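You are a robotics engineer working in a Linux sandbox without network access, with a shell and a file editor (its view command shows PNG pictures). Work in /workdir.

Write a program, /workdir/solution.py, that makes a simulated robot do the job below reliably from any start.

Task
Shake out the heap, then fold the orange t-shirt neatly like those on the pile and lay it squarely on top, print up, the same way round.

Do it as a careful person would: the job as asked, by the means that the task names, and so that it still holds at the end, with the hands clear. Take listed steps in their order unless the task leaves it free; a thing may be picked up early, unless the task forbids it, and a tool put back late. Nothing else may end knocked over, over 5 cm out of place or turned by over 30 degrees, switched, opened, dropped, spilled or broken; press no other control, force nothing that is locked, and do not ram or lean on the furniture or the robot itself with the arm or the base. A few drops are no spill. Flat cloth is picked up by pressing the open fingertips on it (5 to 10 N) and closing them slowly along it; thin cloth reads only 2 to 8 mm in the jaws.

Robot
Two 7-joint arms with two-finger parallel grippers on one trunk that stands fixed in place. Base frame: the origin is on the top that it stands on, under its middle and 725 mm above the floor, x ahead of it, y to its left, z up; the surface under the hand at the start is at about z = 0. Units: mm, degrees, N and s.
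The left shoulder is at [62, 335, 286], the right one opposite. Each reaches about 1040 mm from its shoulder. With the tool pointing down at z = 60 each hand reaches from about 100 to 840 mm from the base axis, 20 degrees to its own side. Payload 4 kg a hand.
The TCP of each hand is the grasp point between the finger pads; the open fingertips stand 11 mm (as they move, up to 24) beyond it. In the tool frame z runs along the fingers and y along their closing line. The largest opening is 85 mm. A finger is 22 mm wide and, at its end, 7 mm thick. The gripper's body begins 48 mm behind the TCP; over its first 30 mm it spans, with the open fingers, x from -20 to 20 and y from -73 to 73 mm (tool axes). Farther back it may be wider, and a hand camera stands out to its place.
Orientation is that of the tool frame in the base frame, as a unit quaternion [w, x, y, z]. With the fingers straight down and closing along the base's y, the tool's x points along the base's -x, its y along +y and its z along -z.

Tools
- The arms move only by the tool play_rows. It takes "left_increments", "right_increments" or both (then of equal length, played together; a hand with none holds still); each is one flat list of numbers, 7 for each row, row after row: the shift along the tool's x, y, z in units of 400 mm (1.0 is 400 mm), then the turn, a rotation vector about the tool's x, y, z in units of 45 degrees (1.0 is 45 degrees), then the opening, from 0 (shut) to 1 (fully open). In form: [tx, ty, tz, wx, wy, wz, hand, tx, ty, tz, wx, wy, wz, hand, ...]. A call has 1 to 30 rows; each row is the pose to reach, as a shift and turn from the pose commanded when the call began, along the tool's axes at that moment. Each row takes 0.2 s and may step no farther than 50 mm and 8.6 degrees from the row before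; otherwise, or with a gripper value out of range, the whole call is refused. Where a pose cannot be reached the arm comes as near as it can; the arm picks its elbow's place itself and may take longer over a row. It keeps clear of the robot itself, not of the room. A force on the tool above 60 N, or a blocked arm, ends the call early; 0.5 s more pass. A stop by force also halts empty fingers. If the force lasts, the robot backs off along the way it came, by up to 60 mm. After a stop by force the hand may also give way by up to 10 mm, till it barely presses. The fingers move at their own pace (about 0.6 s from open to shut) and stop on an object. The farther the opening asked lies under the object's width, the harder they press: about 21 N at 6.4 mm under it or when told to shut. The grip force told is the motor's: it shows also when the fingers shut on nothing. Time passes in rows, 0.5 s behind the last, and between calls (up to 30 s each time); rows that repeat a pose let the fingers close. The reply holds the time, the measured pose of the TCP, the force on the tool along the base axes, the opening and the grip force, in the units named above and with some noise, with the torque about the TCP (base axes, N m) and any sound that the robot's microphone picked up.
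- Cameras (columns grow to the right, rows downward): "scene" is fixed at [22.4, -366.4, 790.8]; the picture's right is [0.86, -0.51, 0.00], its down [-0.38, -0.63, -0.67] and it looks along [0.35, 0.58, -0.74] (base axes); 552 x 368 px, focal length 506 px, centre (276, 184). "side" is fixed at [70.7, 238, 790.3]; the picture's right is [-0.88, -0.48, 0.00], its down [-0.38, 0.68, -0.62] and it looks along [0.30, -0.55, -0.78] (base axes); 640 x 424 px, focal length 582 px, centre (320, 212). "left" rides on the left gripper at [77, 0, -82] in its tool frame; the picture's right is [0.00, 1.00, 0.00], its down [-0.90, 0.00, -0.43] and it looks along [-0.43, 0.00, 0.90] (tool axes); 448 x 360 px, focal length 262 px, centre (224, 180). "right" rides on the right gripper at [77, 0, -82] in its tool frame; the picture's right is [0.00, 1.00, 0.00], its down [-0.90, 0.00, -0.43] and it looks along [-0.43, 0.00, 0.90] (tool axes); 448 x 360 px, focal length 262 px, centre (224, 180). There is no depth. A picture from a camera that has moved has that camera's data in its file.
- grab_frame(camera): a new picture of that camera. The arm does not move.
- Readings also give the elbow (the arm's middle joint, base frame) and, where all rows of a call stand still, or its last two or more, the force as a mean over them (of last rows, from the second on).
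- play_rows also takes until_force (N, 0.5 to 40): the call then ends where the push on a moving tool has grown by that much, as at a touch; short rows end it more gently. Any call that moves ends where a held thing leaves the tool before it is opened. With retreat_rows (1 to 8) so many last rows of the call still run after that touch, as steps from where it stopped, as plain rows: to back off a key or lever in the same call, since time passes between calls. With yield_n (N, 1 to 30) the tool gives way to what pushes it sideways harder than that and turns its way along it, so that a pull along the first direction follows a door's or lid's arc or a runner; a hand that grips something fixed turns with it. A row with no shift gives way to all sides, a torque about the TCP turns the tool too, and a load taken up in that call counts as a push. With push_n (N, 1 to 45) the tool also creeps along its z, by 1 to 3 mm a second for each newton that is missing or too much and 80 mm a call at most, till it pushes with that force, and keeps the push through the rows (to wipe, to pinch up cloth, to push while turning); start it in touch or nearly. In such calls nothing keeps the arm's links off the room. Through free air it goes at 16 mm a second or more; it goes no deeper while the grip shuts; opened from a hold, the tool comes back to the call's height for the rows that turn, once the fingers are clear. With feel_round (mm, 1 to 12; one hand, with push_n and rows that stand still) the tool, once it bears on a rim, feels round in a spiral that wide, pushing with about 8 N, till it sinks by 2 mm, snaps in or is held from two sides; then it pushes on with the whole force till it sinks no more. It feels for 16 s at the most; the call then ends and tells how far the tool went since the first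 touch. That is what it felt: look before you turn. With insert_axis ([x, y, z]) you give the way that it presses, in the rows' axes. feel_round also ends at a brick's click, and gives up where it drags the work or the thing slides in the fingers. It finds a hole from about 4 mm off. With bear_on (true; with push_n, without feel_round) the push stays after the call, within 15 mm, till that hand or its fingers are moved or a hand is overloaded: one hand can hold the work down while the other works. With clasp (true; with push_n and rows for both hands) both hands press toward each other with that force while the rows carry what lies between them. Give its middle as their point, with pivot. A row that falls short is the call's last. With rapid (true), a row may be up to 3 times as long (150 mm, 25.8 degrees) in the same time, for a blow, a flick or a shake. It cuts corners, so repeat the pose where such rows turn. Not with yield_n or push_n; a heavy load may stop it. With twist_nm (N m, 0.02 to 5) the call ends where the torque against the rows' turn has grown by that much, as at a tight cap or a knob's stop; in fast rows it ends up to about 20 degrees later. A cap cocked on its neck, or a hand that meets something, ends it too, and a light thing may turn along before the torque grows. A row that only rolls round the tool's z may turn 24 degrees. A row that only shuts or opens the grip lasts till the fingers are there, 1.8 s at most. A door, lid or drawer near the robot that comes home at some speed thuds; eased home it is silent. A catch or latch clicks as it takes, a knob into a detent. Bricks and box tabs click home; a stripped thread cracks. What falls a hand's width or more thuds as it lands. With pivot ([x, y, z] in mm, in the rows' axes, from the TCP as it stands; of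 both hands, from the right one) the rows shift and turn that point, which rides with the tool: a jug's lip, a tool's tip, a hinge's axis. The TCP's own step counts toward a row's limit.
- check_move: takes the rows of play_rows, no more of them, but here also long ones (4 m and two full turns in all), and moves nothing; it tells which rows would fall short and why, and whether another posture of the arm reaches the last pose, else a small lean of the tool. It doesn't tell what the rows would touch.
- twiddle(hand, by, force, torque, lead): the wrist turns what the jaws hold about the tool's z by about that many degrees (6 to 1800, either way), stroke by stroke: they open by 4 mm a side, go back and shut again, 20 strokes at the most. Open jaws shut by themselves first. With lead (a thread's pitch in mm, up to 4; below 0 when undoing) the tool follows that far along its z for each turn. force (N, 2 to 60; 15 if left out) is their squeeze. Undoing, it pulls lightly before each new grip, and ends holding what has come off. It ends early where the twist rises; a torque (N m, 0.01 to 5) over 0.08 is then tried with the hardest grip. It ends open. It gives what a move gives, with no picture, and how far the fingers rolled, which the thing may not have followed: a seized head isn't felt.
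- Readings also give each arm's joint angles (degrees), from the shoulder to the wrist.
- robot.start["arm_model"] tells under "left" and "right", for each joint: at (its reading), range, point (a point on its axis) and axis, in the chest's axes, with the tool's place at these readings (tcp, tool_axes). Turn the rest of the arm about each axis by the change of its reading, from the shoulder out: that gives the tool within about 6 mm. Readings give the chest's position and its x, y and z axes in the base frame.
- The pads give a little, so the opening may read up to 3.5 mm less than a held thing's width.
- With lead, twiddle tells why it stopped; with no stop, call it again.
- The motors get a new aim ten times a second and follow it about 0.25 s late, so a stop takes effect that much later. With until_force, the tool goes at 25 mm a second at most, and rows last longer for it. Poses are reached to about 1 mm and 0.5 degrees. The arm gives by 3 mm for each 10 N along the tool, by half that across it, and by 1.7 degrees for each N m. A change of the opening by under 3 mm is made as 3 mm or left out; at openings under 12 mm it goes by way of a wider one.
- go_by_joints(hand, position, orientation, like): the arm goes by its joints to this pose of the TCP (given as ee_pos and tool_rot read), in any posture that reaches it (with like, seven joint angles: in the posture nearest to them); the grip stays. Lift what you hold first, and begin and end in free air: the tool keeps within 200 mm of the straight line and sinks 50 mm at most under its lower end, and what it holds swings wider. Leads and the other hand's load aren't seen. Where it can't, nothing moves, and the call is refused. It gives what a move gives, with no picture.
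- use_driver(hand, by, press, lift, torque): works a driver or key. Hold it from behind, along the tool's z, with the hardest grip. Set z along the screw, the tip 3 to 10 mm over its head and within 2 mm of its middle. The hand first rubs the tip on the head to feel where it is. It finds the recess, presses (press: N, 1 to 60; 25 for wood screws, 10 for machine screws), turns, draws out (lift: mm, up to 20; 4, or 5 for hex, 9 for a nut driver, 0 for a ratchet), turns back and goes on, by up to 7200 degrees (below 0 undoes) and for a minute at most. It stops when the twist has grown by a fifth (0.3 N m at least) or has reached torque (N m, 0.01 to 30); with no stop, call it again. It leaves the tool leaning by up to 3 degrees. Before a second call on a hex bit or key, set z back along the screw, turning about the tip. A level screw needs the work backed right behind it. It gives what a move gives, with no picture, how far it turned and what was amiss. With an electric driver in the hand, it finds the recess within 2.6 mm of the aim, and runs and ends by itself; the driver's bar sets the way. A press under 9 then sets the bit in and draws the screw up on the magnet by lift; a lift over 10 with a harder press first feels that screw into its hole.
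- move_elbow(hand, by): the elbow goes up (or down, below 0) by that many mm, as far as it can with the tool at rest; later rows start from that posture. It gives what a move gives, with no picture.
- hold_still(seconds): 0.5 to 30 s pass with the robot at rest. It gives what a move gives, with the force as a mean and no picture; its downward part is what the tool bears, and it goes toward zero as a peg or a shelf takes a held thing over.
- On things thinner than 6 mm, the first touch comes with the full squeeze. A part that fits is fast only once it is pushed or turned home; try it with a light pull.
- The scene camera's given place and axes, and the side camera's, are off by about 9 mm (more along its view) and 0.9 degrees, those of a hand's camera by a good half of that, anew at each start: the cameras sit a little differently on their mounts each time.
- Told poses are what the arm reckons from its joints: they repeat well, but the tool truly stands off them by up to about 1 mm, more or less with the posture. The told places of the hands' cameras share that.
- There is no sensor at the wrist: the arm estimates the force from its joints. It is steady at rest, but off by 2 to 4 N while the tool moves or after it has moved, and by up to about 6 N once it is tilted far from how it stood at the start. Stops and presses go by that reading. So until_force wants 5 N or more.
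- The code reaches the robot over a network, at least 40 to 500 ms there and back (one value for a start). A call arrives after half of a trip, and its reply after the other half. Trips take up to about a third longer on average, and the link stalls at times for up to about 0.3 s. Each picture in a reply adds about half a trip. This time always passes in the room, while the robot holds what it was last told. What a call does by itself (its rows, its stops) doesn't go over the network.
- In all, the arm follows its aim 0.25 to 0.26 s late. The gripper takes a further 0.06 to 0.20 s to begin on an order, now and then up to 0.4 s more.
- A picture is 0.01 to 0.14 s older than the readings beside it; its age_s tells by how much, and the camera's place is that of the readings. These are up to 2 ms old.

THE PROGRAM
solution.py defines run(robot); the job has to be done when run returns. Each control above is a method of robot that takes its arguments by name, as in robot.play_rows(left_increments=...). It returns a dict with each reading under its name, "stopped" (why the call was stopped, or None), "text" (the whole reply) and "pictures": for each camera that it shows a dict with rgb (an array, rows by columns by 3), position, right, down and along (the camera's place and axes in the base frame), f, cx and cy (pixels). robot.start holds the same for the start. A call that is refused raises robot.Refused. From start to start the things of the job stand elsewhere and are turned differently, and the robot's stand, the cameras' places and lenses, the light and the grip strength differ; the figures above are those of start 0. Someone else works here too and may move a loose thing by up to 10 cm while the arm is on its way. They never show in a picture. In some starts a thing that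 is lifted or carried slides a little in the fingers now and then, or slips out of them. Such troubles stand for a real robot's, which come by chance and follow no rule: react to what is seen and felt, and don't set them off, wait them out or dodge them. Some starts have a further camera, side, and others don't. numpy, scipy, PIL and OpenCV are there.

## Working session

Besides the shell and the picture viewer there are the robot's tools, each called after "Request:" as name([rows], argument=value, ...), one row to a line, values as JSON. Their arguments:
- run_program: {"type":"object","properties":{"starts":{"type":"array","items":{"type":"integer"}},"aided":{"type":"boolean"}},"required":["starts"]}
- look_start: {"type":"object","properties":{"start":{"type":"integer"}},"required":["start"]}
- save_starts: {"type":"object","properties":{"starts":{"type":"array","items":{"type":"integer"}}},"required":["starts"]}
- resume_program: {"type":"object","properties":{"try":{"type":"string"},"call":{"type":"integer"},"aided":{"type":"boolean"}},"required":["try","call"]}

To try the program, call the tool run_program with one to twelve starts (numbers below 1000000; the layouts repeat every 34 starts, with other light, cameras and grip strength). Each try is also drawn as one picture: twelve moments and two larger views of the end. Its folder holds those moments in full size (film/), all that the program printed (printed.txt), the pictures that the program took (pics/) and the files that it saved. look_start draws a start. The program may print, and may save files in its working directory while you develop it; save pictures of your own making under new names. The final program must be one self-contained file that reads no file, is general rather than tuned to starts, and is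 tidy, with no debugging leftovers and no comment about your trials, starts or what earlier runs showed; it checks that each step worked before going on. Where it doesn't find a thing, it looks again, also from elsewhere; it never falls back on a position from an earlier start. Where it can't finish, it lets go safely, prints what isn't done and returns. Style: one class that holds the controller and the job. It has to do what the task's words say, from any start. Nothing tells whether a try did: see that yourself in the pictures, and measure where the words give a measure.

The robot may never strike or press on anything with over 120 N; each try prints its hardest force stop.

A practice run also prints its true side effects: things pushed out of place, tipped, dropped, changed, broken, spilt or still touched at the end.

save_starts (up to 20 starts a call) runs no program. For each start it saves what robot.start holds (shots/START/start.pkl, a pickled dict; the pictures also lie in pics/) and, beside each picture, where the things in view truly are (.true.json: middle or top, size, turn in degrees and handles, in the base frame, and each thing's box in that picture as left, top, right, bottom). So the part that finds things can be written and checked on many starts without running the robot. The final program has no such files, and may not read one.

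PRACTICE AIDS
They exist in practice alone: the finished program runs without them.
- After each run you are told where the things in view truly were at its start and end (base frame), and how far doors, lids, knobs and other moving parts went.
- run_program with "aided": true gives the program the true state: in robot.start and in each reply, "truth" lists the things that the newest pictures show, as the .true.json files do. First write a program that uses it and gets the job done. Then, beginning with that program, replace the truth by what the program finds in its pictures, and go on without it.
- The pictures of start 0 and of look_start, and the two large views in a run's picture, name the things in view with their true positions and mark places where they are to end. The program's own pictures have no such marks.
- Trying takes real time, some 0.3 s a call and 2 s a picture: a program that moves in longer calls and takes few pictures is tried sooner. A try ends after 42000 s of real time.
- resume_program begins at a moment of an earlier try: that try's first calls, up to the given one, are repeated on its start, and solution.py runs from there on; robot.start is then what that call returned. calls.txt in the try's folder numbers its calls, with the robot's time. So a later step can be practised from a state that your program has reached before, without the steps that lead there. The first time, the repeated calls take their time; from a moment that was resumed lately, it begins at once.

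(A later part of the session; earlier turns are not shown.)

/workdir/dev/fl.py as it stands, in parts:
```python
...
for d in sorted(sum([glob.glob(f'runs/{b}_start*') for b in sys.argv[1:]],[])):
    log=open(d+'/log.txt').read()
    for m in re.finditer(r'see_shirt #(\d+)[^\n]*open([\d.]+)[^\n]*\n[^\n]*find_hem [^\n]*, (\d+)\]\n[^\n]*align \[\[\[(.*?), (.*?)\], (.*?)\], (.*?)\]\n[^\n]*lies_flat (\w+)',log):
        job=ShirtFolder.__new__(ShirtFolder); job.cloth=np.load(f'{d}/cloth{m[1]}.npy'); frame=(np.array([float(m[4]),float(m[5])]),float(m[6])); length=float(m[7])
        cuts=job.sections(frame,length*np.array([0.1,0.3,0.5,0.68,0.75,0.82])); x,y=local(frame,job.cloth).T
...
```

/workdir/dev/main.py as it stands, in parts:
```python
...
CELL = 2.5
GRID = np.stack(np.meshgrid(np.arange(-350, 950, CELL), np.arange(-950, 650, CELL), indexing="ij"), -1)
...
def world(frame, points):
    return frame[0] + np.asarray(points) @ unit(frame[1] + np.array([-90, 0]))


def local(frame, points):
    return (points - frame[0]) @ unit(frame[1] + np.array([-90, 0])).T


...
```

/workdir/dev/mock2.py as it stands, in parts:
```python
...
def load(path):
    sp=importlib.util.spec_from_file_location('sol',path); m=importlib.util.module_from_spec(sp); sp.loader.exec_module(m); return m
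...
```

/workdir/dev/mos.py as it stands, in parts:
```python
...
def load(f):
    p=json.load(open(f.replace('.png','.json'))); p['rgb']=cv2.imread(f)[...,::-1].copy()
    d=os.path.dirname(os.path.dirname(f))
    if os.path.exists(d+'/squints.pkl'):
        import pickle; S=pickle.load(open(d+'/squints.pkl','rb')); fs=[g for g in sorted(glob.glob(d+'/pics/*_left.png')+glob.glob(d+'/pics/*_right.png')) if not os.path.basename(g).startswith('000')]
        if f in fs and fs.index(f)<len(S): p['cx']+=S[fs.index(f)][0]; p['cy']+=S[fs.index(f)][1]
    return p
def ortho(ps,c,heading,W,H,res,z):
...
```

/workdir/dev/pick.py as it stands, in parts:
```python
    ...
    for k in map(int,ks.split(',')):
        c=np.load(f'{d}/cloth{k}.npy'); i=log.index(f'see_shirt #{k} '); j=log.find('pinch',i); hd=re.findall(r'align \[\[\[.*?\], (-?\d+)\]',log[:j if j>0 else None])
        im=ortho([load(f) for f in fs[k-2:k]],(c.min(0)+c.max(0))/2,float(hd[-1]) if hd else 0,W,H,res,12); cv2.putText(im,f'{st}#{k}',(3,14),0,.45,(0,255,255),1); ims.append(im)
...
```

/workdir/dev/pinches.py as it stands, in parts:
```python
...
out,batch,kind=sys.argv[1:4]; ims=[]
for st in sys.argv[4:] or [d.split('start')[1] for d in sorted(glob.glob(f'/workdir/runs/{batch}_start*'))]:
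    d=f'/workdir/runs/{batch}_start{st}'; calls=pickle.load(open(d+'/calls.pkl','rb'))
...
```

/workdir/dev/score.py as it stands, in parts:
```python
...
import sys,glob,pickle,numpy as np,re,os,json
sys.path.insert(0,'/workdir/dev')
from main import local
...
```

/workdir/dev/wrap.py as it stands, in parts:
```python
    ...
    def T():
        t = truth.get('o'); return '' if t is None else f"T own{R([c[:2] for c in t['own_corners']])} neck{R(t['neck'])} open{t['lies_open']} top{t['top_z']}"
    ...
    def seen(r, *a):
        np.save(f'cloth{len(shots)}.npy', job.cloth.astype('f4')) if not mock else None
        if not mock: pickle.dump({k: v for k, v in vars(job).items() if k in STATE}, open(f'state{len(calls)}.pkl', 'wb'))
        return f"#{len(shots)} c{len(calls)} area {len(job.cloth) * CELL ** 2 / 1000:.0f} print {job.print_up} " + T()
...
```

View /tmp/st.jpg

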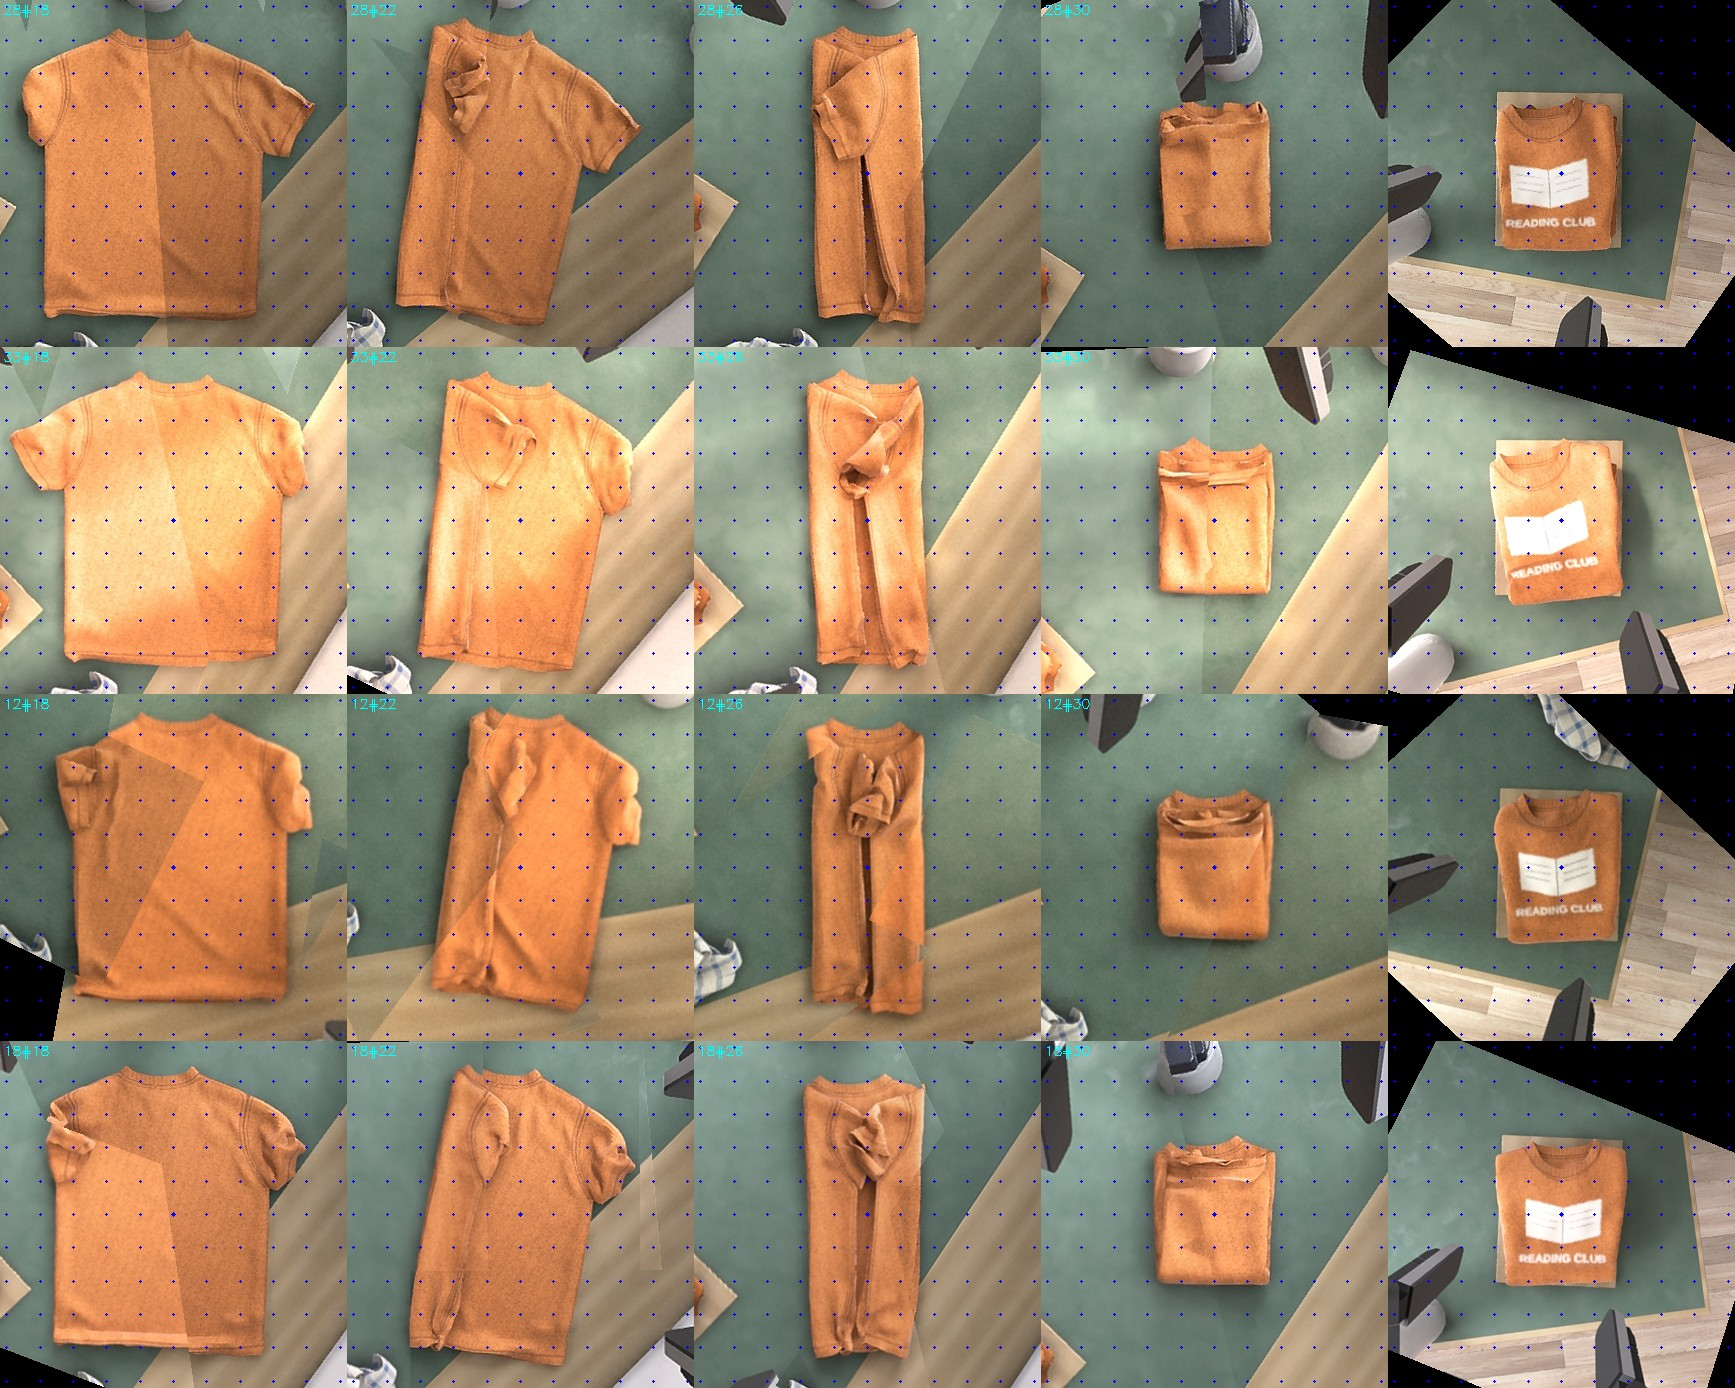

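```bash
cd /workdir; cat dev/score.py; cat > dev/sym.py <<'E'
# sym.py batch [starts]: crease positions relative to the true neck line after each fold
import sys,re,glob,json,numpy as np
sys.path.insert(0,'/workdir/dev')
from main import *
batch=sys.argv[1]
for d in ([f'runs/{batch}_start{s}' for s in sys.argv[2:]] or sorted(glob.glob(f'runs/{batch}_start*'))):
    log=open(d+'/log.txt').read().split('\n'); seen=[]; fr=None
    for l in log:
        m=re.search(r'see_shirt #(\d+).*neck(\[.*?\])',l)
        if m: seen.append((np.load(f'{d}/cloth{m[1]}.npy'),np.array(json.loads(m[2]))[:2]))
        m=re.search(r'align \[\[(\[.*?\]), (.*?)\], (\d+)',l)
        if m: al=((np.array(json.loads(m[1]),float),float(m[2])),float(m[3]))
        if 'lies_flat True' in l: fr,L=al; seen=seen[-1:]
    if fr is None: continue
    out=[]
    for k,(c,neck) in enumerate(seen[:4]):
        x,y=local(fr,c).T; nx=local(fr,neck)[0]; top=y.max()
        def cut(v):
            s=x[np.abs(y-v)<5]; return f'{s.min():4.0f},{s.max():4.0f}' if len(s) else '   -,   -'
        if k==0: 
            s=x[y>top-12]; out.append(f'neck{nx:3.0f} col{(s.min()+s.max())/2:3.0f} tips{x.min():4.0f}@{y[x<x.min()+8].mean():3.0f},{x.max():3.0f}@{y[x>x.max()-8].mean():3.0f}')
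        elif k==2: out.append(f'n{nx:3.0f} '+' '.join(cut(v) for v in (30,L/2,L-110,L-50)))
        elif k==3: out.append(f'n{nx:3.0f} '+' '.join(cut(v) for v in (y.min()+25,top-50)))
    print(d.split('start')[1].rjust(3),' | '.join(out))
E
python3 dev/sym.py 015; python3 dev/score.py 015
```

```text
# score.py batch [starts]: the end state in the pile's true frame
import sys,glob,pickle,numpy as np,re,os,json
sys.path.insert(0,'/workdir/dev')
from main import local
sts=sys.argv[2:] or [d.split('start')[1] for d in sorted(glob.glob(f'/workdir/runs/{sys.argv[1]}_start*'))]
for st in sts:
    d=f'/workdir/runs/{sys.argv[1]}_start{st}'; calls=pickle.load(open(d+'/calls.pkl','rb')); o=f=None
    for n,k,r in calls:
        for t in r.get('truth') or []:
            if t['name']=='orange t-shirt': o=t
            if t['name'].startswith('folded') and t['centre'][2]>28: f=t
    if o is None: continue
    F=(np.array(f['centre'][:2]),f['yaw']+90); L=lambda p:np.round(np.r_[local(F,np.array(p[:2])),p[2:]]).astype(int).tolist()
    if os.environ.get('RAW'): print(o,f)
    print(st,'corners',[L(c)[:2] for c in o['corners']],'own',[L(c) for c in o['own_corners']],'neck',L(o['neck']),'top',o['top_z'],'size',o.get('size'))
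 11 neck-22 col 26 tips-215@321,236@337 | n-22  -89,  77  -84,  80  -88,  79  -85,  79 | n-25  -85,  86  -88,  86
 12 neck -2 col -3 tips-186@341,202@278 | n -1  -87,  77  -87,  87  -84,  85  -82,  90 | n -2  -86,  84  -87,  92
 16 neck-15 col -9 tips-253@323,231@333 | n-18  -89,  76  -91,  80  -97,  79  -87,  79 | n-18  -94,  85  -90,  89
 18 neck-23 col-14 tips-184@296,203@316 | n-27  -82,  73  -91,  83  -98,  82 -101,  85 | n-25  -93,  83 -100,  87
  2 neck 15 col  1 tips-233@342,243@304 | n  2  -87,  88  -93,  79  -91,  77  -96,  72 | n -2   38,  98  -44,  85
 20 neck 12 col  5 tips-236@339,246@307 | n 17  -84,  72  -77,  83  -81,  81  -69,  85 | n 17  -78,  85  -71,  86
 24 neck  1 col -3 tips-247@323,243@316 | n -8  -96,  92  -95,  86  -95,  81  -87,  77 | n -7  -96,  93  -85,  76
 25 neck-12 col -7 tips-201@324,233@321 | n-16  -95,  87  -98,  82  -98,  80  -98,  77 | n-15  -49,  84  -98,  78
 28 neck  6 col  2 tips-190@331,250@305 | n  5  -86,  77  -88,  77  -94,  74  -92,  73 | n  5  -87,  81  -92,  78
 29 neck-14 col -8 tips-253@326,238@330 | n-22  -86,  90  -95,  84  -99,  80  -99,  79 | n-21 -101,  82  -96,  80
 33 neck 15 col  9 tips-233@340,209@283 | n 16  -89,  82  -94,  81  -91,  85  -91,  87 | n 15  -95,  80  -91,  87
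  8 neck-17 col-13 tips-196@317,238@321 | n-10  -87,  75  -99,  80 -101,  76  -92,  78 | n-11  -97,  77  -94,  80
11 corners [[-82, -112], [77, -111], [90, 101], [-84, 91]] own [[-61, 72, 53], [60, 76, 55], [20, 42, 64], [48, 35, 68]] neck [22, 99, 49] top 80.0 size None
12 corners [[-82, -110], [79, -103], [88, 109], [-97, 97]] own [[-61, 74, 53], [29, 73, 53], [-10, 55, 71], [-26, 2, 68]] neck [-10, 110, 49] top 84.0 size None
16 corners [[-83, -109], [82, -95], [71, 109], [-97, 98]] own [[-75, 78, 53], [83, 75, 63], [-58, 27, 65], [47, 45, 58]] neck [2, 109, 49] top 84.0 size None
18 corners [[83, -98], [97, 105], [-106, 93], [-82, -109]] own [[-22, 72, 57], [65, 85, 51], [21, 13, 73], [-4, 29, 53]] neck [-1, 109, 49] top 82.0 size None
2 corners [[-53, -93], [-2, 129], [-128, 171], [-165, 24]] own [[-160, 59, 2], [-146, 115, 2], [-134, 138, 5], [-50, 79, 59]] neck [-125, 110, 51] top 87.0 size None
20 corners [[-84, -110], [65, -108], [88, 100], [-88, 106]] own [[-70, 77, 52], [61, 51, 63], [-50, 61, 63], [69, 19, 65]] neck [-8, 108, 49] top 83.0 size None
24 corners [[-88, -121], [87, -113], [96, 108], [-110, 106]] own [[-89, 53, 51], [93, 40, 64], [-32, 67, 57], [22, 46, 54]] neck [-22, 119, 44] top 78.0 size None
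25 corners [[-84, -122], [73, -71], [-14, 164], [-162, 125]] own [[-58, -90, 63], [73, -41, 49], [-61, 150, 1], [-28, 63, 54]] neck [-127, 99, 15] top 96.0 size None
28 corners [[-88, -107], [69, -112], [76, 99], [-96, 97]] own [[-60, 60, 64], [41, 67, 52], [20, 27, 61], [51, 7, 59]] neck [-28, 100, 49] top 83.0 size None
29 corners [[-83, -129], [86, -114], [92, 109], [-101, 96]] own [[-50, 31, 53], [70, 52, 52], [-35, 66, 53], [35, 50, 49]] neck [-2, 113, 49] top 80.0 size None
33 corners [[88, -101], [72, 110], [-112, 89], [-72, -122]] own [[-40, 61, 49], [32, 39, 56], [-48, 57, 64], [-13, -8, 61]] neck [-43, 103, 49] top 84.0 size None
8 corners [[67, -111], [173, 69], [84, 151], [-77, 152]] own [[43, 125, 20], [122, 60, 21], [120, 35, 39], [-66, 153, 9]] neck [142, 97, 3] top 89.0 size None
```

```bash
cd /workdir; cat dev/mos.py | head -40; cat > dev/neck.py <<'E'
# neck.py out batch [starts]: the collar end of the flat shirt from each camera, with the true neck and my middle line
import sys,re,glob,os,json,cv2,numpy as np,pickle
sys.path.insert(0,'/workdir/dev')
from mos import load,ortho
from main import *
out,batch=sys.argv[1:3]; T=[]
for d in ([f'runs/{batch}_start{s}' for s in sys.argv[3:]] or sorted(glob.glob(f'runs/{batch}_start*'))):
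    fs=[f for f in sorted(glob.glob(d+'/pics/*_left.png')+glob.glob(d+'/pics/*_right.png')) if not os.path.basename(f).startswith('000')]
    for l in open(d+'/log.txt'):
        m=re.search(r'see_shirt #(\d+).*neck(\[.*?\])',l)
        if m: k=int(m[1]); neck=np.array(json.loads(m[2]))[:2]
        m=re.search(r'align \[\[(\[.*?\]), (.*?)\], (\d+)',l)
        if m: fr=(np.array(json.loads(m[1]),float),float(m[2]))
        if 'lies_flat True' in l: break
    else: continue
    ims=[]
    for f in fs[k-2:k]:
        p=load(f); im=ortho([p],world(fr,(0,390)),fr[1],300,150,1.0,6).copy(); x,y=local(fr,neck)
        cv2.line(im,(150,0),(150,150),(0,0,255),1); cv2.circle(im,(int(150+x),int(75-(y-390))),3,(255,255,0),-1)
        o=np.array(p['position']); cv2.putText(im,d.split('start')[1]+f[-8:-4]+str(np.round(local(fr,o[:2])-(0,420)).astype(int))+str(int(o[2])),(3,144),0,.45,(0,255,255),1); ims.append(im)
    T.append(np.hstack(ims))
while len(T)%3: T.append(T[0]*0)
cv2.imwrite(out,np.vstack([np.hstack(T[i:i+3]) for i in range(0,len(T),3)])[...,::-1])
E
python3 dev/neck.py /tmp/n.jpg 015
```

```text
# mos.py out cols cx cy heading W H res z  run:idx ...   (idx-th left/right pair of a run) ; up = heading
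import sys,json,glob,cv2,numpy as np,os
def load(f):
    p=json.load(open(f.replace('.png','.json'))); p['rgb']=cv2.imread(f)[...,::-1].copy()
    d=os.path.dirname(os.path.dirname(f))
    if os.path.exists(d+'/squints.pkl'):
        import pickle; S=pickle.load(open(d+'/squints.pkl','rb')); fs=[g for g in sorted(glob.glob(d+'/pics/*_left.png')+glob.glob(d+'/pics/*_right.png')) if not os.path.basename(g).startswith('000')]
        if f in fs and fs.index(f)<len(S): p['cx']+=S[fs.index(f)][0]; p['cy']+=S[fs.index(f)][1]
    return p
def ortho(ps,c,heading,W,H,res,z):
    e=np.array([np.cos(np.radians(heading)),np.sin(np.radians(heading))]); r=np.array([e[1],-e[0]])
    Y,X=np.meshgrid(np.arange(H/2,-H/2,-res),np.arange(-W/2,W/2,res),indexing='ij')
    Q=np.dstack([c[0]+X*r[0]+Y*e[0],c[1]+X*r[1]+Y*e[1],np.full(X.shape,z)]); out=np.zeros(X.shape+(3,),np.uint8); best=np.full(X.shape,-1e9)
    for p in ps:
        P=Q-p['position']; w=P@p['along']; u=P@p['right']/w*p['f']+p['cx']-.5; v=P@p['down']/w*p['f']+p['cy']-.5
        im=cv2.remap(p['rgb'],u.astype('f4'),v.astype('f4'),cv2.INTER_CUBIC); h,wd=p['rgb'].shape[:2]
        ok=(w>0)&(u>0)&(u<wd-1)&(v>0)&(v<h-1); sc=np.where(ok,-np.linalg.norm(P[...,:2],axis=-1)-1000*((v>205)&(wd<500)),-1e9)
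        m=sc>best; out[m]=im[m]; best[m]=sc[m]
    for y in range(-int(H/2)//50*50,int(H/2)+1,50):
        for x in range(-int(W/2)//50*50,int(W/2)+1,50): cv2.circle(out,(int((x+W/2)/res),int((H/2-y)/res)),2 if x==0 and y==0 else 1,(0,0,255),-1)
    return out
def looks(run):
    fs=sorted(glob.glob(f'/workdir/runs/{run}/pics/*_left.png')+glob.glob(f'/workdir/runs/{run}/pics/*_right.png')); G=[]; last=-9
    for f in fs:
        k=int(os.path.basename(f)[:3])
        if k==0: continue
        if k>last+1: G.append([])
        G[-1].append(f); last=k
    return G
if __name__=='__main__':
    out,cols=sys.argv[1],int(sys.argv[2]); cx,cy,hd,W,H,res,z=map(float,sys.argv[3:10]); ims=[]
    for a in sys.argv[10:]:
        run,ks=a.split(':'); run=run.replace('s','_start')
        for k in ks.split(','):
            G=looks(run); im=ortho([load(f) for f in G[int(k)]] if int(k)<len(G) else [],(cx,cy),hd,W,H,res,z); cv2.putText(im,f'{run[4:]}:{k}',(3,14),0,.45,(0,255,255),1); ims.append(im)
    while len(ims)%cols: ims.append(np.zeros_like(ims[0]))
    cv2.imwrite(out,np.vstack([np.hstack(ims[i:i+cols]) for i in range(0,len(ims),cols)])[...,::-1],[cv2.IMWRITE_JPEG_QUALITY,88])
```

View /tmp/n.jpg

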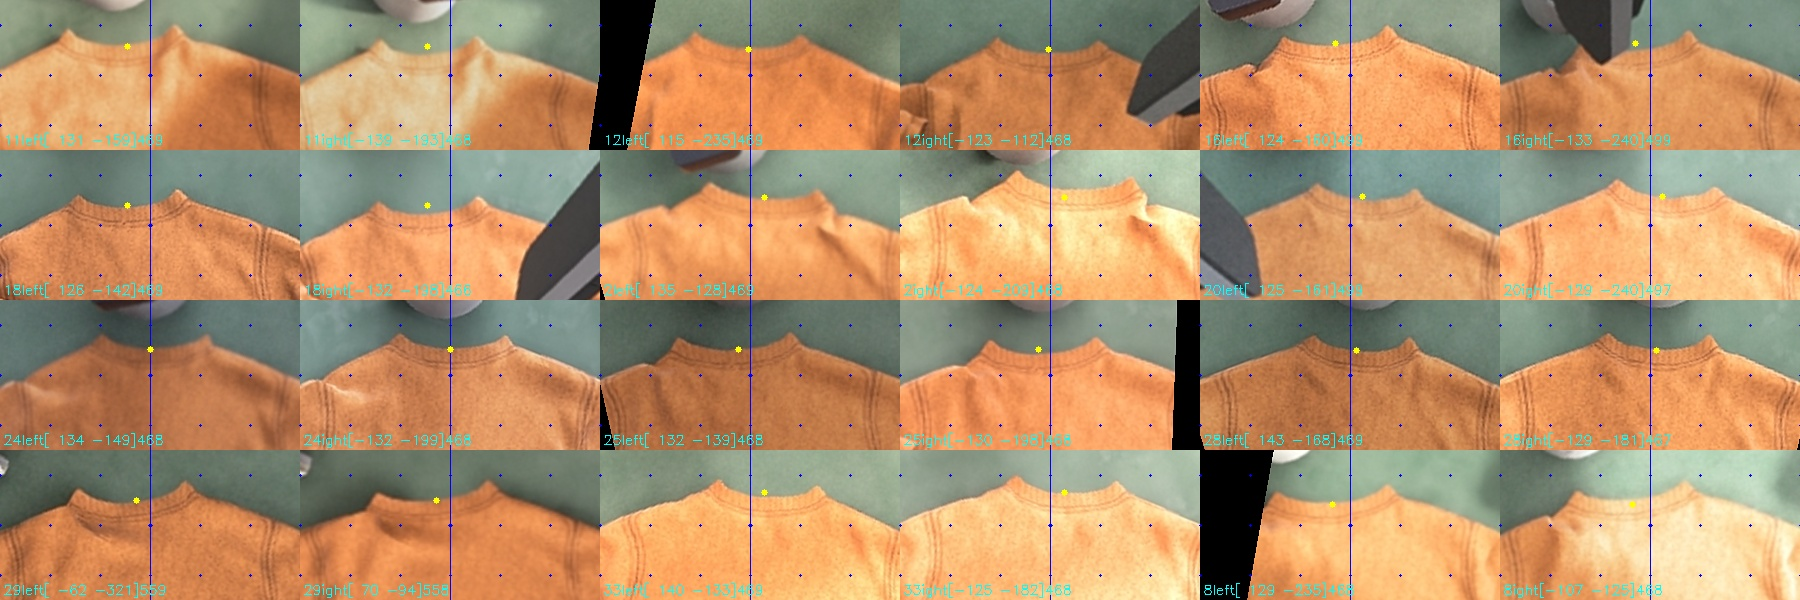

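```bash
cd /workdir; cat dev/lay.py; cat dev/allmock.sh; cat dev/mock2.py; cat dev/fp.py; cat dev/ed.py
```

```text
import json,glob,numpy as np,cv2,sys
sys.path.insert(0,'dev')
from main import world,unit
ims=[]
for st in range(34):
    T={}
    for f in glob.glob(f'shots/{st}/pics/*.true.json'):
        d=json.load(open(f)); d=d if isinstance(d,list) else d.get('things',d)
        for t in d: T[t['name']]=t
    im=np.full((260,220,3),255,np.uint8); P=lambda p:(int((300-p[1])/5),int((900-p[0])/5))
    P=lambda p:(int((350-p[1])/5),int((950-p[0])/5))
    cv2.circle(im,P((0,0)),7,(0,0,0),-1)
    for s in (1,-1): cv2.circle(im,P((62,335*s)),9,(90,90,90),-1)
    for n,t in T.items():
        c=np.array(t['centre'][:2])
        if n.startswith('folded'):
            F=(c,t['yaw']+90); cv2.polylines(im,[np.array([P(q) for q in world(F,[(-95,-115),(95,-115),(95,115),(-95,115)])])],True,(0,100,255),1); cv2.line(im,P(c),P(world(F,(0,300))),(0,0,255),1)
        elif n=='orange t-shirt': cv2.circle(im,P(c),18,(0,160,255),1)
        elif 'board' not in n:
            if 'corners' in t: cv2.fillPoly(im,[np.array([P(q) for q in t['corners']])],(200,100,0))
            else: cv2.circle(im,P(c),8,(0,160,0),-1); print(st,n)
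    cv2.putText(im,str(st),(3,14),0,.5,(0,0,0),1); im[-1]=0; im[:,-1]=0; ims.append(im)
ims+= [ims[0]*0]*2
cv2.imwrite('/tmp/a.png',np.vstack([np.hstack(ims[i:i+9]) for i in range(0,36,9)]))
#!/bin/bash
# runs the mock on the given layouts (default all), two at a time
mkdir -p /tmp/m; L=${@:-$(seq 0 33)}
echo $L | tr ' ' '\n' | OMP_NUM_THREADS=1 OPENBLAS_NUM_THREADS=1 xargs -P2 -I{} sh -c 'python3 /workdir/dev/mock2.py {} > /tmp/m/{}.log 2>&1'
for s in $L; do echo -n "$s: "; grep -E "choose_place|pinch|why|Not done|Error|route|False, " /tmp/m/$s.log | sed -E "s/^\[[^]]*\] //; s/pinch \(True, 'want', ([0-9]+).*/w\1/; s/choose_place \((.*), 'n', .*/(\1)/; s/'//g; s/, /,/g; s/route \((.*)\)/R\1/" | tr '\n' ' '; tail -1 /tmp/m/$s.log | cut -c1-12; done
# kinematic mock with drawn pictures and a toy shirt
import sys,os,pickle,json,glob,importlib.util; sys.path.insert(0,'/workdir/dev')
from mock import *
from main import GRID,CELL,world,local,PATTERN,unit as U,bearing,norm
def load(path):
    sp=importlib.util.spec_from_file_location('sol',path); m=importlib.util.module_from_spec(sp); sp.loader.exec_module(m); return m
PILES={21:((-20,-600),0),23:((-60,-500),0)}
if os.path.exists('/workdir/dev/piles.json'): PILES.update({int(k):v for k,v in json.load(open('/workdir/dev/piles.json')).items()})
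class Mock2(Mock):
    mock=0
    def __init__(s,st):
        super().__init__(st); s.a,s.n,s.tt,s.wd,s.re=table(st); T=s.start['truth']
        p=[x for x in T if x['name'].startswith('folded') and x['centre'][2]>28]
        s.pile=(np.array(p[0]['centre'][:2]),p[0]['yaw']+90) if p else (np.array(PILES[st%34][0],float),PILES[st%34][1])
        h=[x for x in T if x['name'].startswith('orange')][0]; c=np.array(h['centre'][:2]); ax=bearing(np.array(h['own_corners'][2][:2])-c)
        s.shirt=[world((c,ax),[(0,132),(30,110),(85,30),(80,-50),(25,-95),(5,-120),(-20,-90),(-85,-40),(-80,40),(-25,105)])]; s.book=None; s.stage=0; s.held={}; s.z=8
    def tips(s): 
        out={}
        for h in HANDS: p,R,_,_=s.arm[h].fk(s.q[h]); out[h]=p+24*R[:,2]
        return out
    def play_rows(s,**k):
        if k.get('until_force')==6:
            n=[a for a in k if 'increments' in a][0]; k[n]=k[n][:7*14]; r=super().play_rows(**k); r['stopped']='touch'; return r
        before=s.tips(); w0=dict(s.w); r=super().play_rows(**k); now=s.tips()
        if len(s.held)==2 and now['left'][2]>300: s.high=(now['left']+now['right'])[:2]/2
        for h in HANDS:
            if w0[h]>1 and s.w[h]<1: s.held[h]=now[h][:2]
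        if s.held and all(s.w[h]>1 for h in s.held):
            rel={h:before[h][:2] for h in s.held}; s.stage+=1; box=lambda x0,x1,y0,y1:[(x0,y0),(x1,y0),(x1,y1),(x0,y1)]
            if s.stage<=2:
                hd=bearing(rel['left']-rel['right'])+90; mid=(rel['left']+rel['right'])/2
                if (U(hd)@(s.high-mid)>0)!=(s.stage==2): hd+=180
                if s.stage==1: s.f=(mid-U(hd)*345,hd); s.shirt=[world(s.f,box(-160,160,80,350)),world(s.f,[(-230,345),(230,345),(160,290),(-160,290)])]; s.book=world(s.f,box(-55,55,300,345))
                else: s.f=(mid-U(hd)*26,hd); H=PATTERN*[189,229]; s.shirt=[world(s.f,np.r_[H,H[::-1]*[-1,1]])]; s.book=None
            elif s.stage<=4:
                P=local(s.f,s.shirt[0]); side=np.sign(local(s.f,next(iter(s.held.values())))[0]); P[:,0]=side*np.minimum(side*P[:,0],95); s.shirt=[world(s.f,P)]
            elif s.stage==5: P=local(s.f,s.shirt[0]); P[:,1]=np.maximum(P[:,1],200) if local(s.f,next(iter(s.held.values())))[1]<200 else np.minimum(P[:,1],200); s.shirt=[world(s.f,P)]; s.z=18
            else: s.shirt=[]
            s.held={}
        return r
    def grab_frame(s,camera):
        p,R,_,_=s.arm[camera].fk(s.q[camera]); pic=dict(position=p+R@[77,0,-82],right=R@[0,1,0],down=R@[-.903,0,-.43],along=R@[-.43,0,.903],f=262,cx=224,cy=180)
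        im=np.full((360,448,3),(215,212,210),np.uint8)
        u,v=np.meshgrid((np.arange(448)-223.5)/262,(np.arange(360)-179.5)/262); ray=pic['along']+u[...,None]*pic['right']+v[...,None]*pic['down']; ok=ray[...,2]<-.02; ray=ray[...,:2]/np.minimum(ray[...,2:],-.02); XY={}
        def poly(P,z,col):
            if z not in XY: XY[z]=(pic['position'][:2]+ray*(z-pic['position'][2])).astype('f4')
            o=P.min(0)-4; m=np.zeros(((P.max(0)-o+4)/2).astype(int)[::-1],'u1'); cv2.fillPoly(m,[np.round((P-o)*4).astype(np.int32)],1,shift=3)
            im[(cv2.remap(m,((XY[z]-o)/2).astype('f4'),None,cv2.INTER_NEAREST)>0)&ok]=col
        TB=lambda d0,d1,v0,v1:np.array([s.n*(s.wd-d)+s.tt*(s.re+v) for d,v in ((d0,v0),(d0,v1),(d1,v1),(d1,v0))]); box=lambda x0,x1,y0,y1:[(x0,y0),(x1,y0),(x1,y1),(x0,y1)]
        poly(TB(0,800,0,1600),0,(190,155,105)); poly(TB(200,790,10,1590),0,(95,125,100)); poly(TB(200,370,70,305),10,(190,190,200))
        for c,r in (((60,330),55),((60,-330),55),((-15,0),60)): poly(np.array(c)+r*U(np.arange(0,360,30)),0,(220,220,220))
        poly(world(s.pile,box(-110,110,-130,140)),6,(190,155,105))
        for P in s.shirt: poly(P,s.z,(215,120,55))
        if s.book is not None: poly(s.book,s.z,(240,240,240))
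        poly(world(s.pile,box(-89,89,-108,108)),48,(215,120,55)); poly(world(s.pile,box(-55,55,-58,8)),48,(240,240,240))
        F=np.array([(0,300),(85,240),(105,215),(135,215),(135,270),(90,330),(90,360),(0,360)]); cv2.fillPoly(im,[F],(50,50,50)); cv2.fillPoly(im,[F*[-1,1]+[448,0]],(50,50,50))
        pic['rgb']=im; pic['cx']+=(4 if camera=='left' else -2); pic['cy']+=(-3 if camera=='left' else 5); r=s.reply(); r['pictures']={camera:pic}; return r
if __name__=='__main__':
    os.makedirs('/tmp/m',exist_ok=True); os.chdir('/tmp/m')
    for st in map(int,sys.argv[1:]): load('/workdir/solution.py').run(Mock2(st))
# folding place alone, in the mock: fp.py layouts (env V)
import sys,os,time; sys.path.insert(0,'/workdir/dev')
from mock2 import *
import main as M
if os.environ.get('V'): vars(M).update(eval('dict('+os.environ['V']+')'))
for st in map(int,sys.argv[1:]):
    j=M.ShirtFolder(Mock2(st)); j.survey(); t=time.time()
    f=j.choose_place(j.pile[1]+np.arange(105,256,15),j.laying_outline(),j.folding_costs); o=j.laying_outline()
    print(st,'wall',round(j.wall[0]@M.unit(j.wall[1])),'pile',j.pile[0].round(),round(j.pile[1]),'mid',M.world(f,o.mean(0)).round(),round(f[1]),'room',round(M.lookup(j.space,M.world(f,o)).min()),[round(c) for c in j.folding_costs(f)],round(time.time()-t),'s',flush=True)
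class Ed:
    def __init__(s,f='/workdir/dev/main.py'): s.f=f; s.s=open(f).read()
    def sub(s,a,b,all=False):
        assert a in s.s,a
        assert all or s.s.count(a)==1,('many',a)
        s.s=s.s.replace(a,b)
    def block(s,start,end,new):
        i=s.s.index(start); j=s.s.index(end,i); s.s=s.s[:i]+new+s.s[j:]
    def save(s): open(s.f,'w').write(s.s)
```

```bash
cd /workdir; ls runs | sed 's/_start/ /' | awk '{a[$1]=a[$1]" "$2} END{for(k in a) print k":"a[k]}' | sort; ls runs/012_start9 runs/013_start0 2>/dev/null | tr '\n' ' '; python3 dev/lay.py; cat dev/mock.py
```

```text
002: 1
004: 4
005: 13 4 6
006: 1 13 15 17 22 3 4 6
007: 106 108 119 17 38 4 40 51 6 72 74 85
008: 0 10 14 19 21 23 3 32 5 7 8 9
009: 0 10 14 19 21 3 32 4 5 6 8 9
010: 9
011: 9
012: 10 12 17 26 27 30 31 33 4 6 8 9
013: 10 12 13 17 26 27 30 31 33 4 6 8
014: 31
015: 11 12 16 18 2 20 24 25 28 29 33 8
runs/012_start9: calls.pkl calls.txt cloth10.npy cloth14.npy cloth18.npy cloth22.npy cloth24.npy cloth26.npy cloth6.npy film film.png log.txt pics printed.txt solution.py space9.png state23.pkl state34.pkl state45.pkl state57.pkl state7.pkl state70.pkl state82.pkl import sys,pickle,json,glob,copy; sys.path.insert(0,'/workdir/dev'); sys.path.insert(0,'/workdir')
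from lib2 import *
class Mock:
    mock=0
    class Refused(Exception): pass
    def __init__(s,st):
        s.mock=st; s.start=pickle.load(open(f'/workdir/shots/{st%34}/start.pkl','rb')); th={}
        for f in glob.glob(f'/workdir/shots/{st%34}/pics/*.true.json'):
            for t in json.load(open(f))['things']: th[(t['name'],tuple(t['centre']))]=t
        s.start['truth']=list(th.values()); s.arm={h:Arm(s.start,h) for h in HANDS}; s.q={h:np.array(s.start[h+'_joint angles']) for h in HANDS}; s.w={h:85. for h in HANDS}; s.t=0
    def reply(s):
        r=dict(s.start); r['time']=round(s.t,1); r['text']=''; r['truth']=None
        for h in HANDS:
            p,R,P,_=s.arm[h].fk(s.q[h]); x=Rot.from_matrix(R).as_quat()
            r[h+'_ee_pos']=np.round(p,1).tolist(); r[h+'_tool_rot']=[x[3],*x[:3]]; r[h+'_joint angles']=s.q[h].tolist(); r[h+'_grip_width']=round(max(4,s.w[h]),1); r[h+'_elbow']=P[3].tolist()
        return r
    def play_rows(s,**k):
        f=3 if k.get('rapid') else 1
        for h in HANDS:
            if h+'_increments' not in k: continue
            A=np.array(k[h+'_increments']).reshape(-1,7); assert len(A)<=30
            p0,R0,_,_=s.arm[h].fk(s.q[h]); prev=np.zeros(7)
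            for a in A:
                assert np.linalg.norm(a[:3]-prev[:3])*400<=50*f,'step'
                assert np.degrees((Rot.from_rotvec(np.radians(prev[3:6]*45)).inv()*Rot.from_rotvec(np.radians(a[3:6]*45))).magnitude())<=8.6*f,'turn'
                assert 0<=a[6]<=1
                s.q[h]=s.arm[h].track(s.q[h],p0+R0@a[:3]*400,R0@Rot.from_rotvec(np.radians(a[3:6]*45)).as_matrix()); prev=a
            s.w[h]=85*A[-1,6]
        s.t+=.2*len(A)+.7; return s.reply()
    def go_by_joints(s,hand,position,orientation,like):
        s.q[hand]=s.arm[hand].track(like,np.array(position),qrot(orientation).as_matrix()); s.t+=3; return s.reply()
    def move_elbow(s,hand,by):
        p,R,_,_=s.arm[hand].fk(s.q[hand]); q=s.q[hand].copy()
        if abs(q[2])<90:
            for _ in range(30):
                q[2]*=.8; q=s.arm[hand].track(q,p,R,w=np.array([1,1,.02,1,1,1,1]))
            s.q[hand]=q
        s.t+=3; return s.reply()
    def grab_frame(s,camera): return s.reply()
    def hold_still(s,seconds): s.t+=seconds; return s.reply()
if __name__=='__main__':
    import solution
    for st in map(int,sys.argv[1:]):
        print('=== start',st); solution.run(Mock(st))
```

View /tmp/a.png

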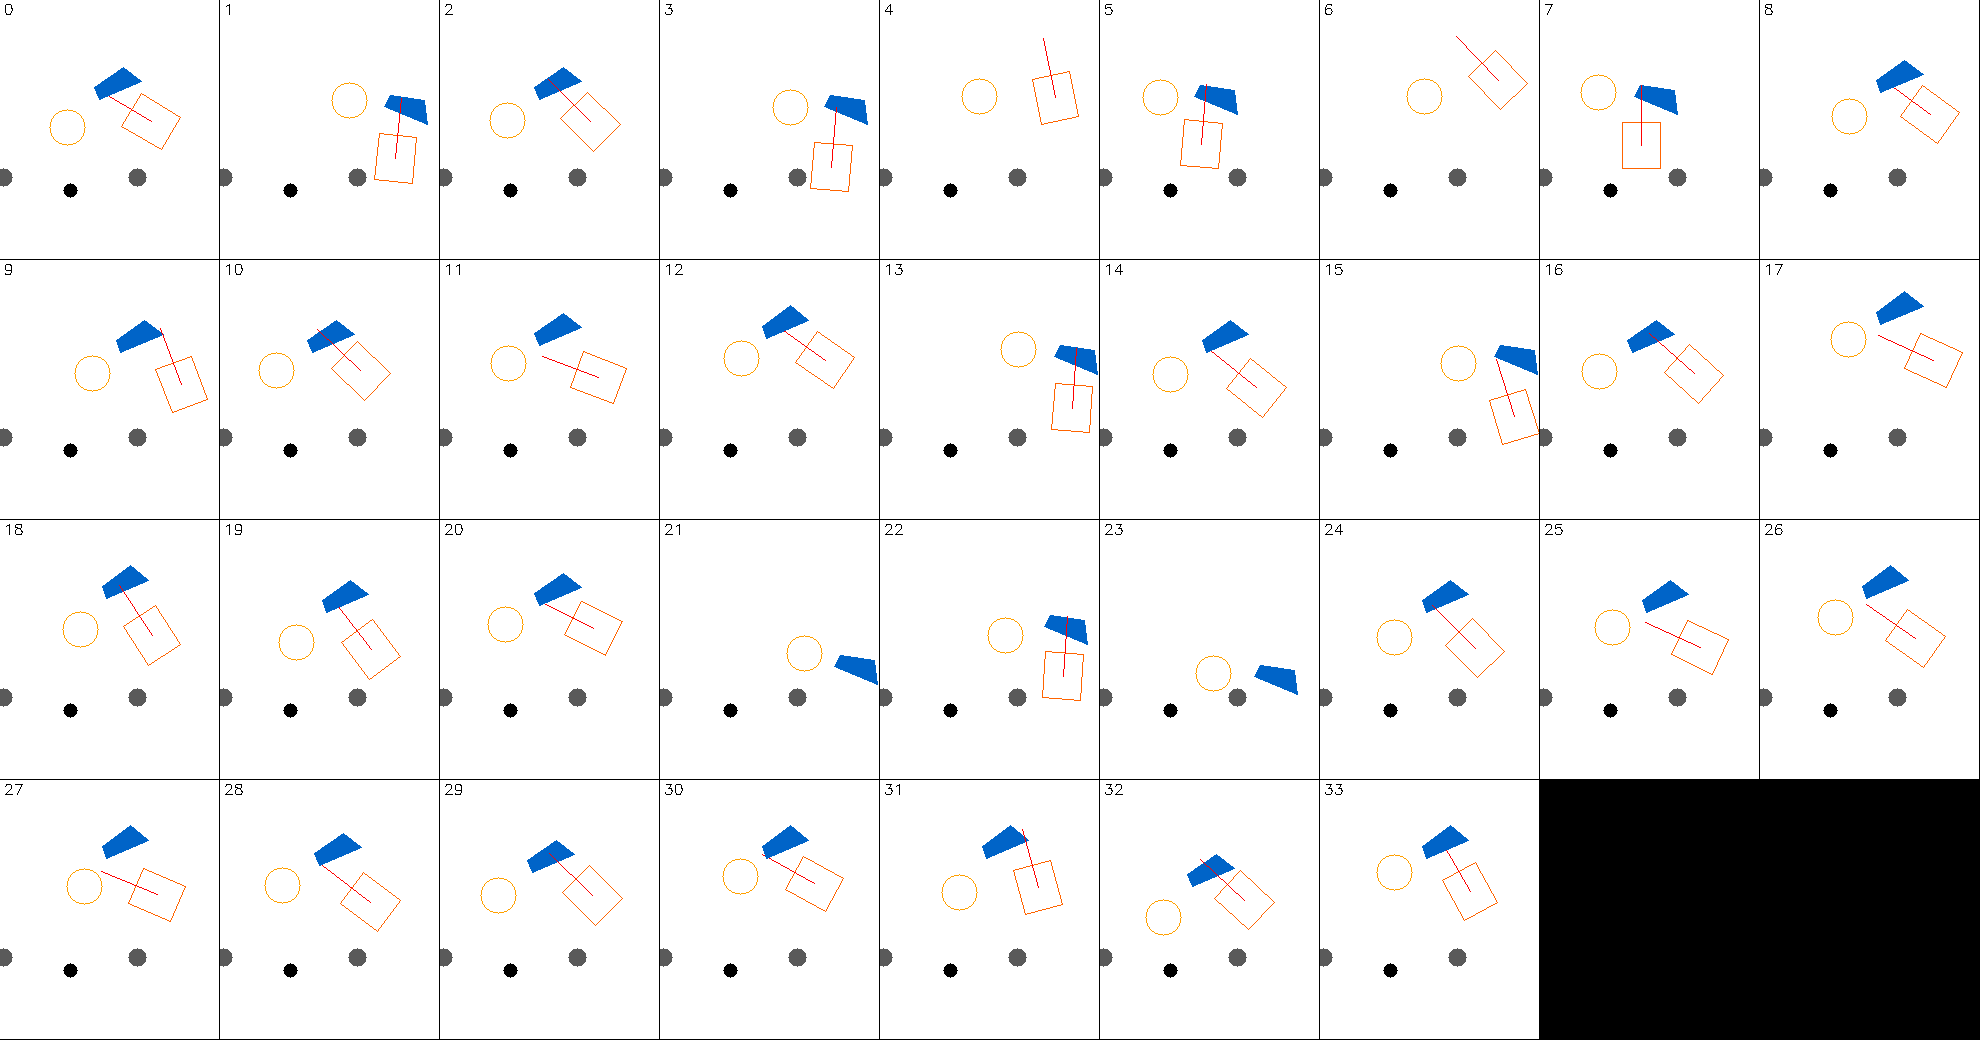

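```bash
cd /workdir; cat > dev/sp.py <<'E'
# sp.py out runs... : free space, wall, the flat shirt as it lay
import sys,re,glob,json,pickle,cv2,numpy as np
sys.path.insert(0,'/workdir/dev')
from main import *
def chart(S,outlines=(),cloth=None,tag=''):
    im=np.where(S['space'][...,None]>0,(200,230,200),(110,110,110)).astype('u1')
    im[(S['things']<1)]=(40,40,160)
    I=lambda p:np.round((np.asarray(p)-GRID[0,0])/CELL).astype(np.int32)
    if cloth is not None: i=I(cloth); im[i[:,0],i[:,1]]=(60,140,240)
    for o,c in outlines:
        for i in I(o): cv2.circle(im,(int(i[1]),int(i[0])),2,c,-1)
    cv2.line(im,*[tuple(map(int,I(world(S['wall'],(x,0)))[::-1])) for x in (-900,900)],(0,0,0),2)
    im=np.ascontiguousarray(im[100:440,100:580][::-1,::-1]); cv2.putText(im,tag,(3,16),0,.55,(255,255,255),2); return im
if __name__=='__main__':
    T=[]
    for run in sys.argv[2:]:
        d='runs/'+run.replace('s','_start'); S=pickle.load(open(sorted(glob.glob(d+'/state*.pkl'))[0],'rb')); c=None
        for l in open(d+'/log.txt'):
            m=re.search(r'see_shirt #(\d+)',l)
            if m: k=m[1]
            if 'lies_flat True' in l: c=np.load(f'{d}/cloth{k}.npy')
        T.append(chart(S,(),c,run))
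    while len(T)%4: T.append(T[0]*0)
    cv2.imwrite(sys.argv[1],np.vstack([np.hstack(T[i:i+4]) for i in range(0,len(T),4)]))
E
python3 dev/sp.py /tmp/a.png 015s2 015s25 015s29 015s28 015s20 015s16 015s11 015s24 015s8 015s33 015s12 015s18; grep -h choose_place runs/015_start{2,25,29,28,20,16,11,24,8,33,12,18}/log.txt | grep ", 0, 0, 0\]\|, .*, .*, .*, .*, .*, .*, .*, .*, .*, .*" | cut -c1-100
```

```text
[ 140  23.0] choose_place ([201, -29], 161, 'room', 2, [2, 0, 0, 0, 0], 'n', 0)
[ 135  16.1] choose_place ([212, -36], 168, 'room', 10, [0, 1, 0, 0, 0], 'n', 0)
[ 146  19.0] choose_place ([290, -47], 301, 'room', 25, [0, 0, 0, 0, 0], 'n', 0)
[ 126  16.2] choose_place ([220, -15], 176, 'room', 22, [1, 0, 0, 1, 0], 'n', 0)
[ 119  15.2] choose_place ([235, -14], 162, 'room', 15, [0, 0, 0, 0, 0], 'n', 0)
[ 123  15.3] choose_place ([208, 13], 165, 'room', 5, [0, 0, 0, 0, 0], 'n', 0)
[ 123  17.8] choose_place ([220, 0], 176, 'room', 32, [0, 0, 1, 1, 0], 'n', 0)
[ 115  12.7] choose_place ([207, -31], 170, 'room', 12, [2, 0, 0, 0, 0], 'n', 0)
[ 157  12.6] choose_place ([222, -164], 206, 'room', 16, [0, 0, 0, 2, 3], 'n', 0)
[ 154  20.6] choose_place ([280, 3], 167, 'room', 17, [0, 0, 0, 0, 0], 'n', 0)
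[ 100  13.4] choose_place ([295, -90], 207, 'room', 45, [0, 0, 0, 1, 1], 'n', 0)
[  89  14.2] choose_place ([250, -15], 170, 'room', 41, [0, 0, 0, 0, 0], 'n', 0)
```

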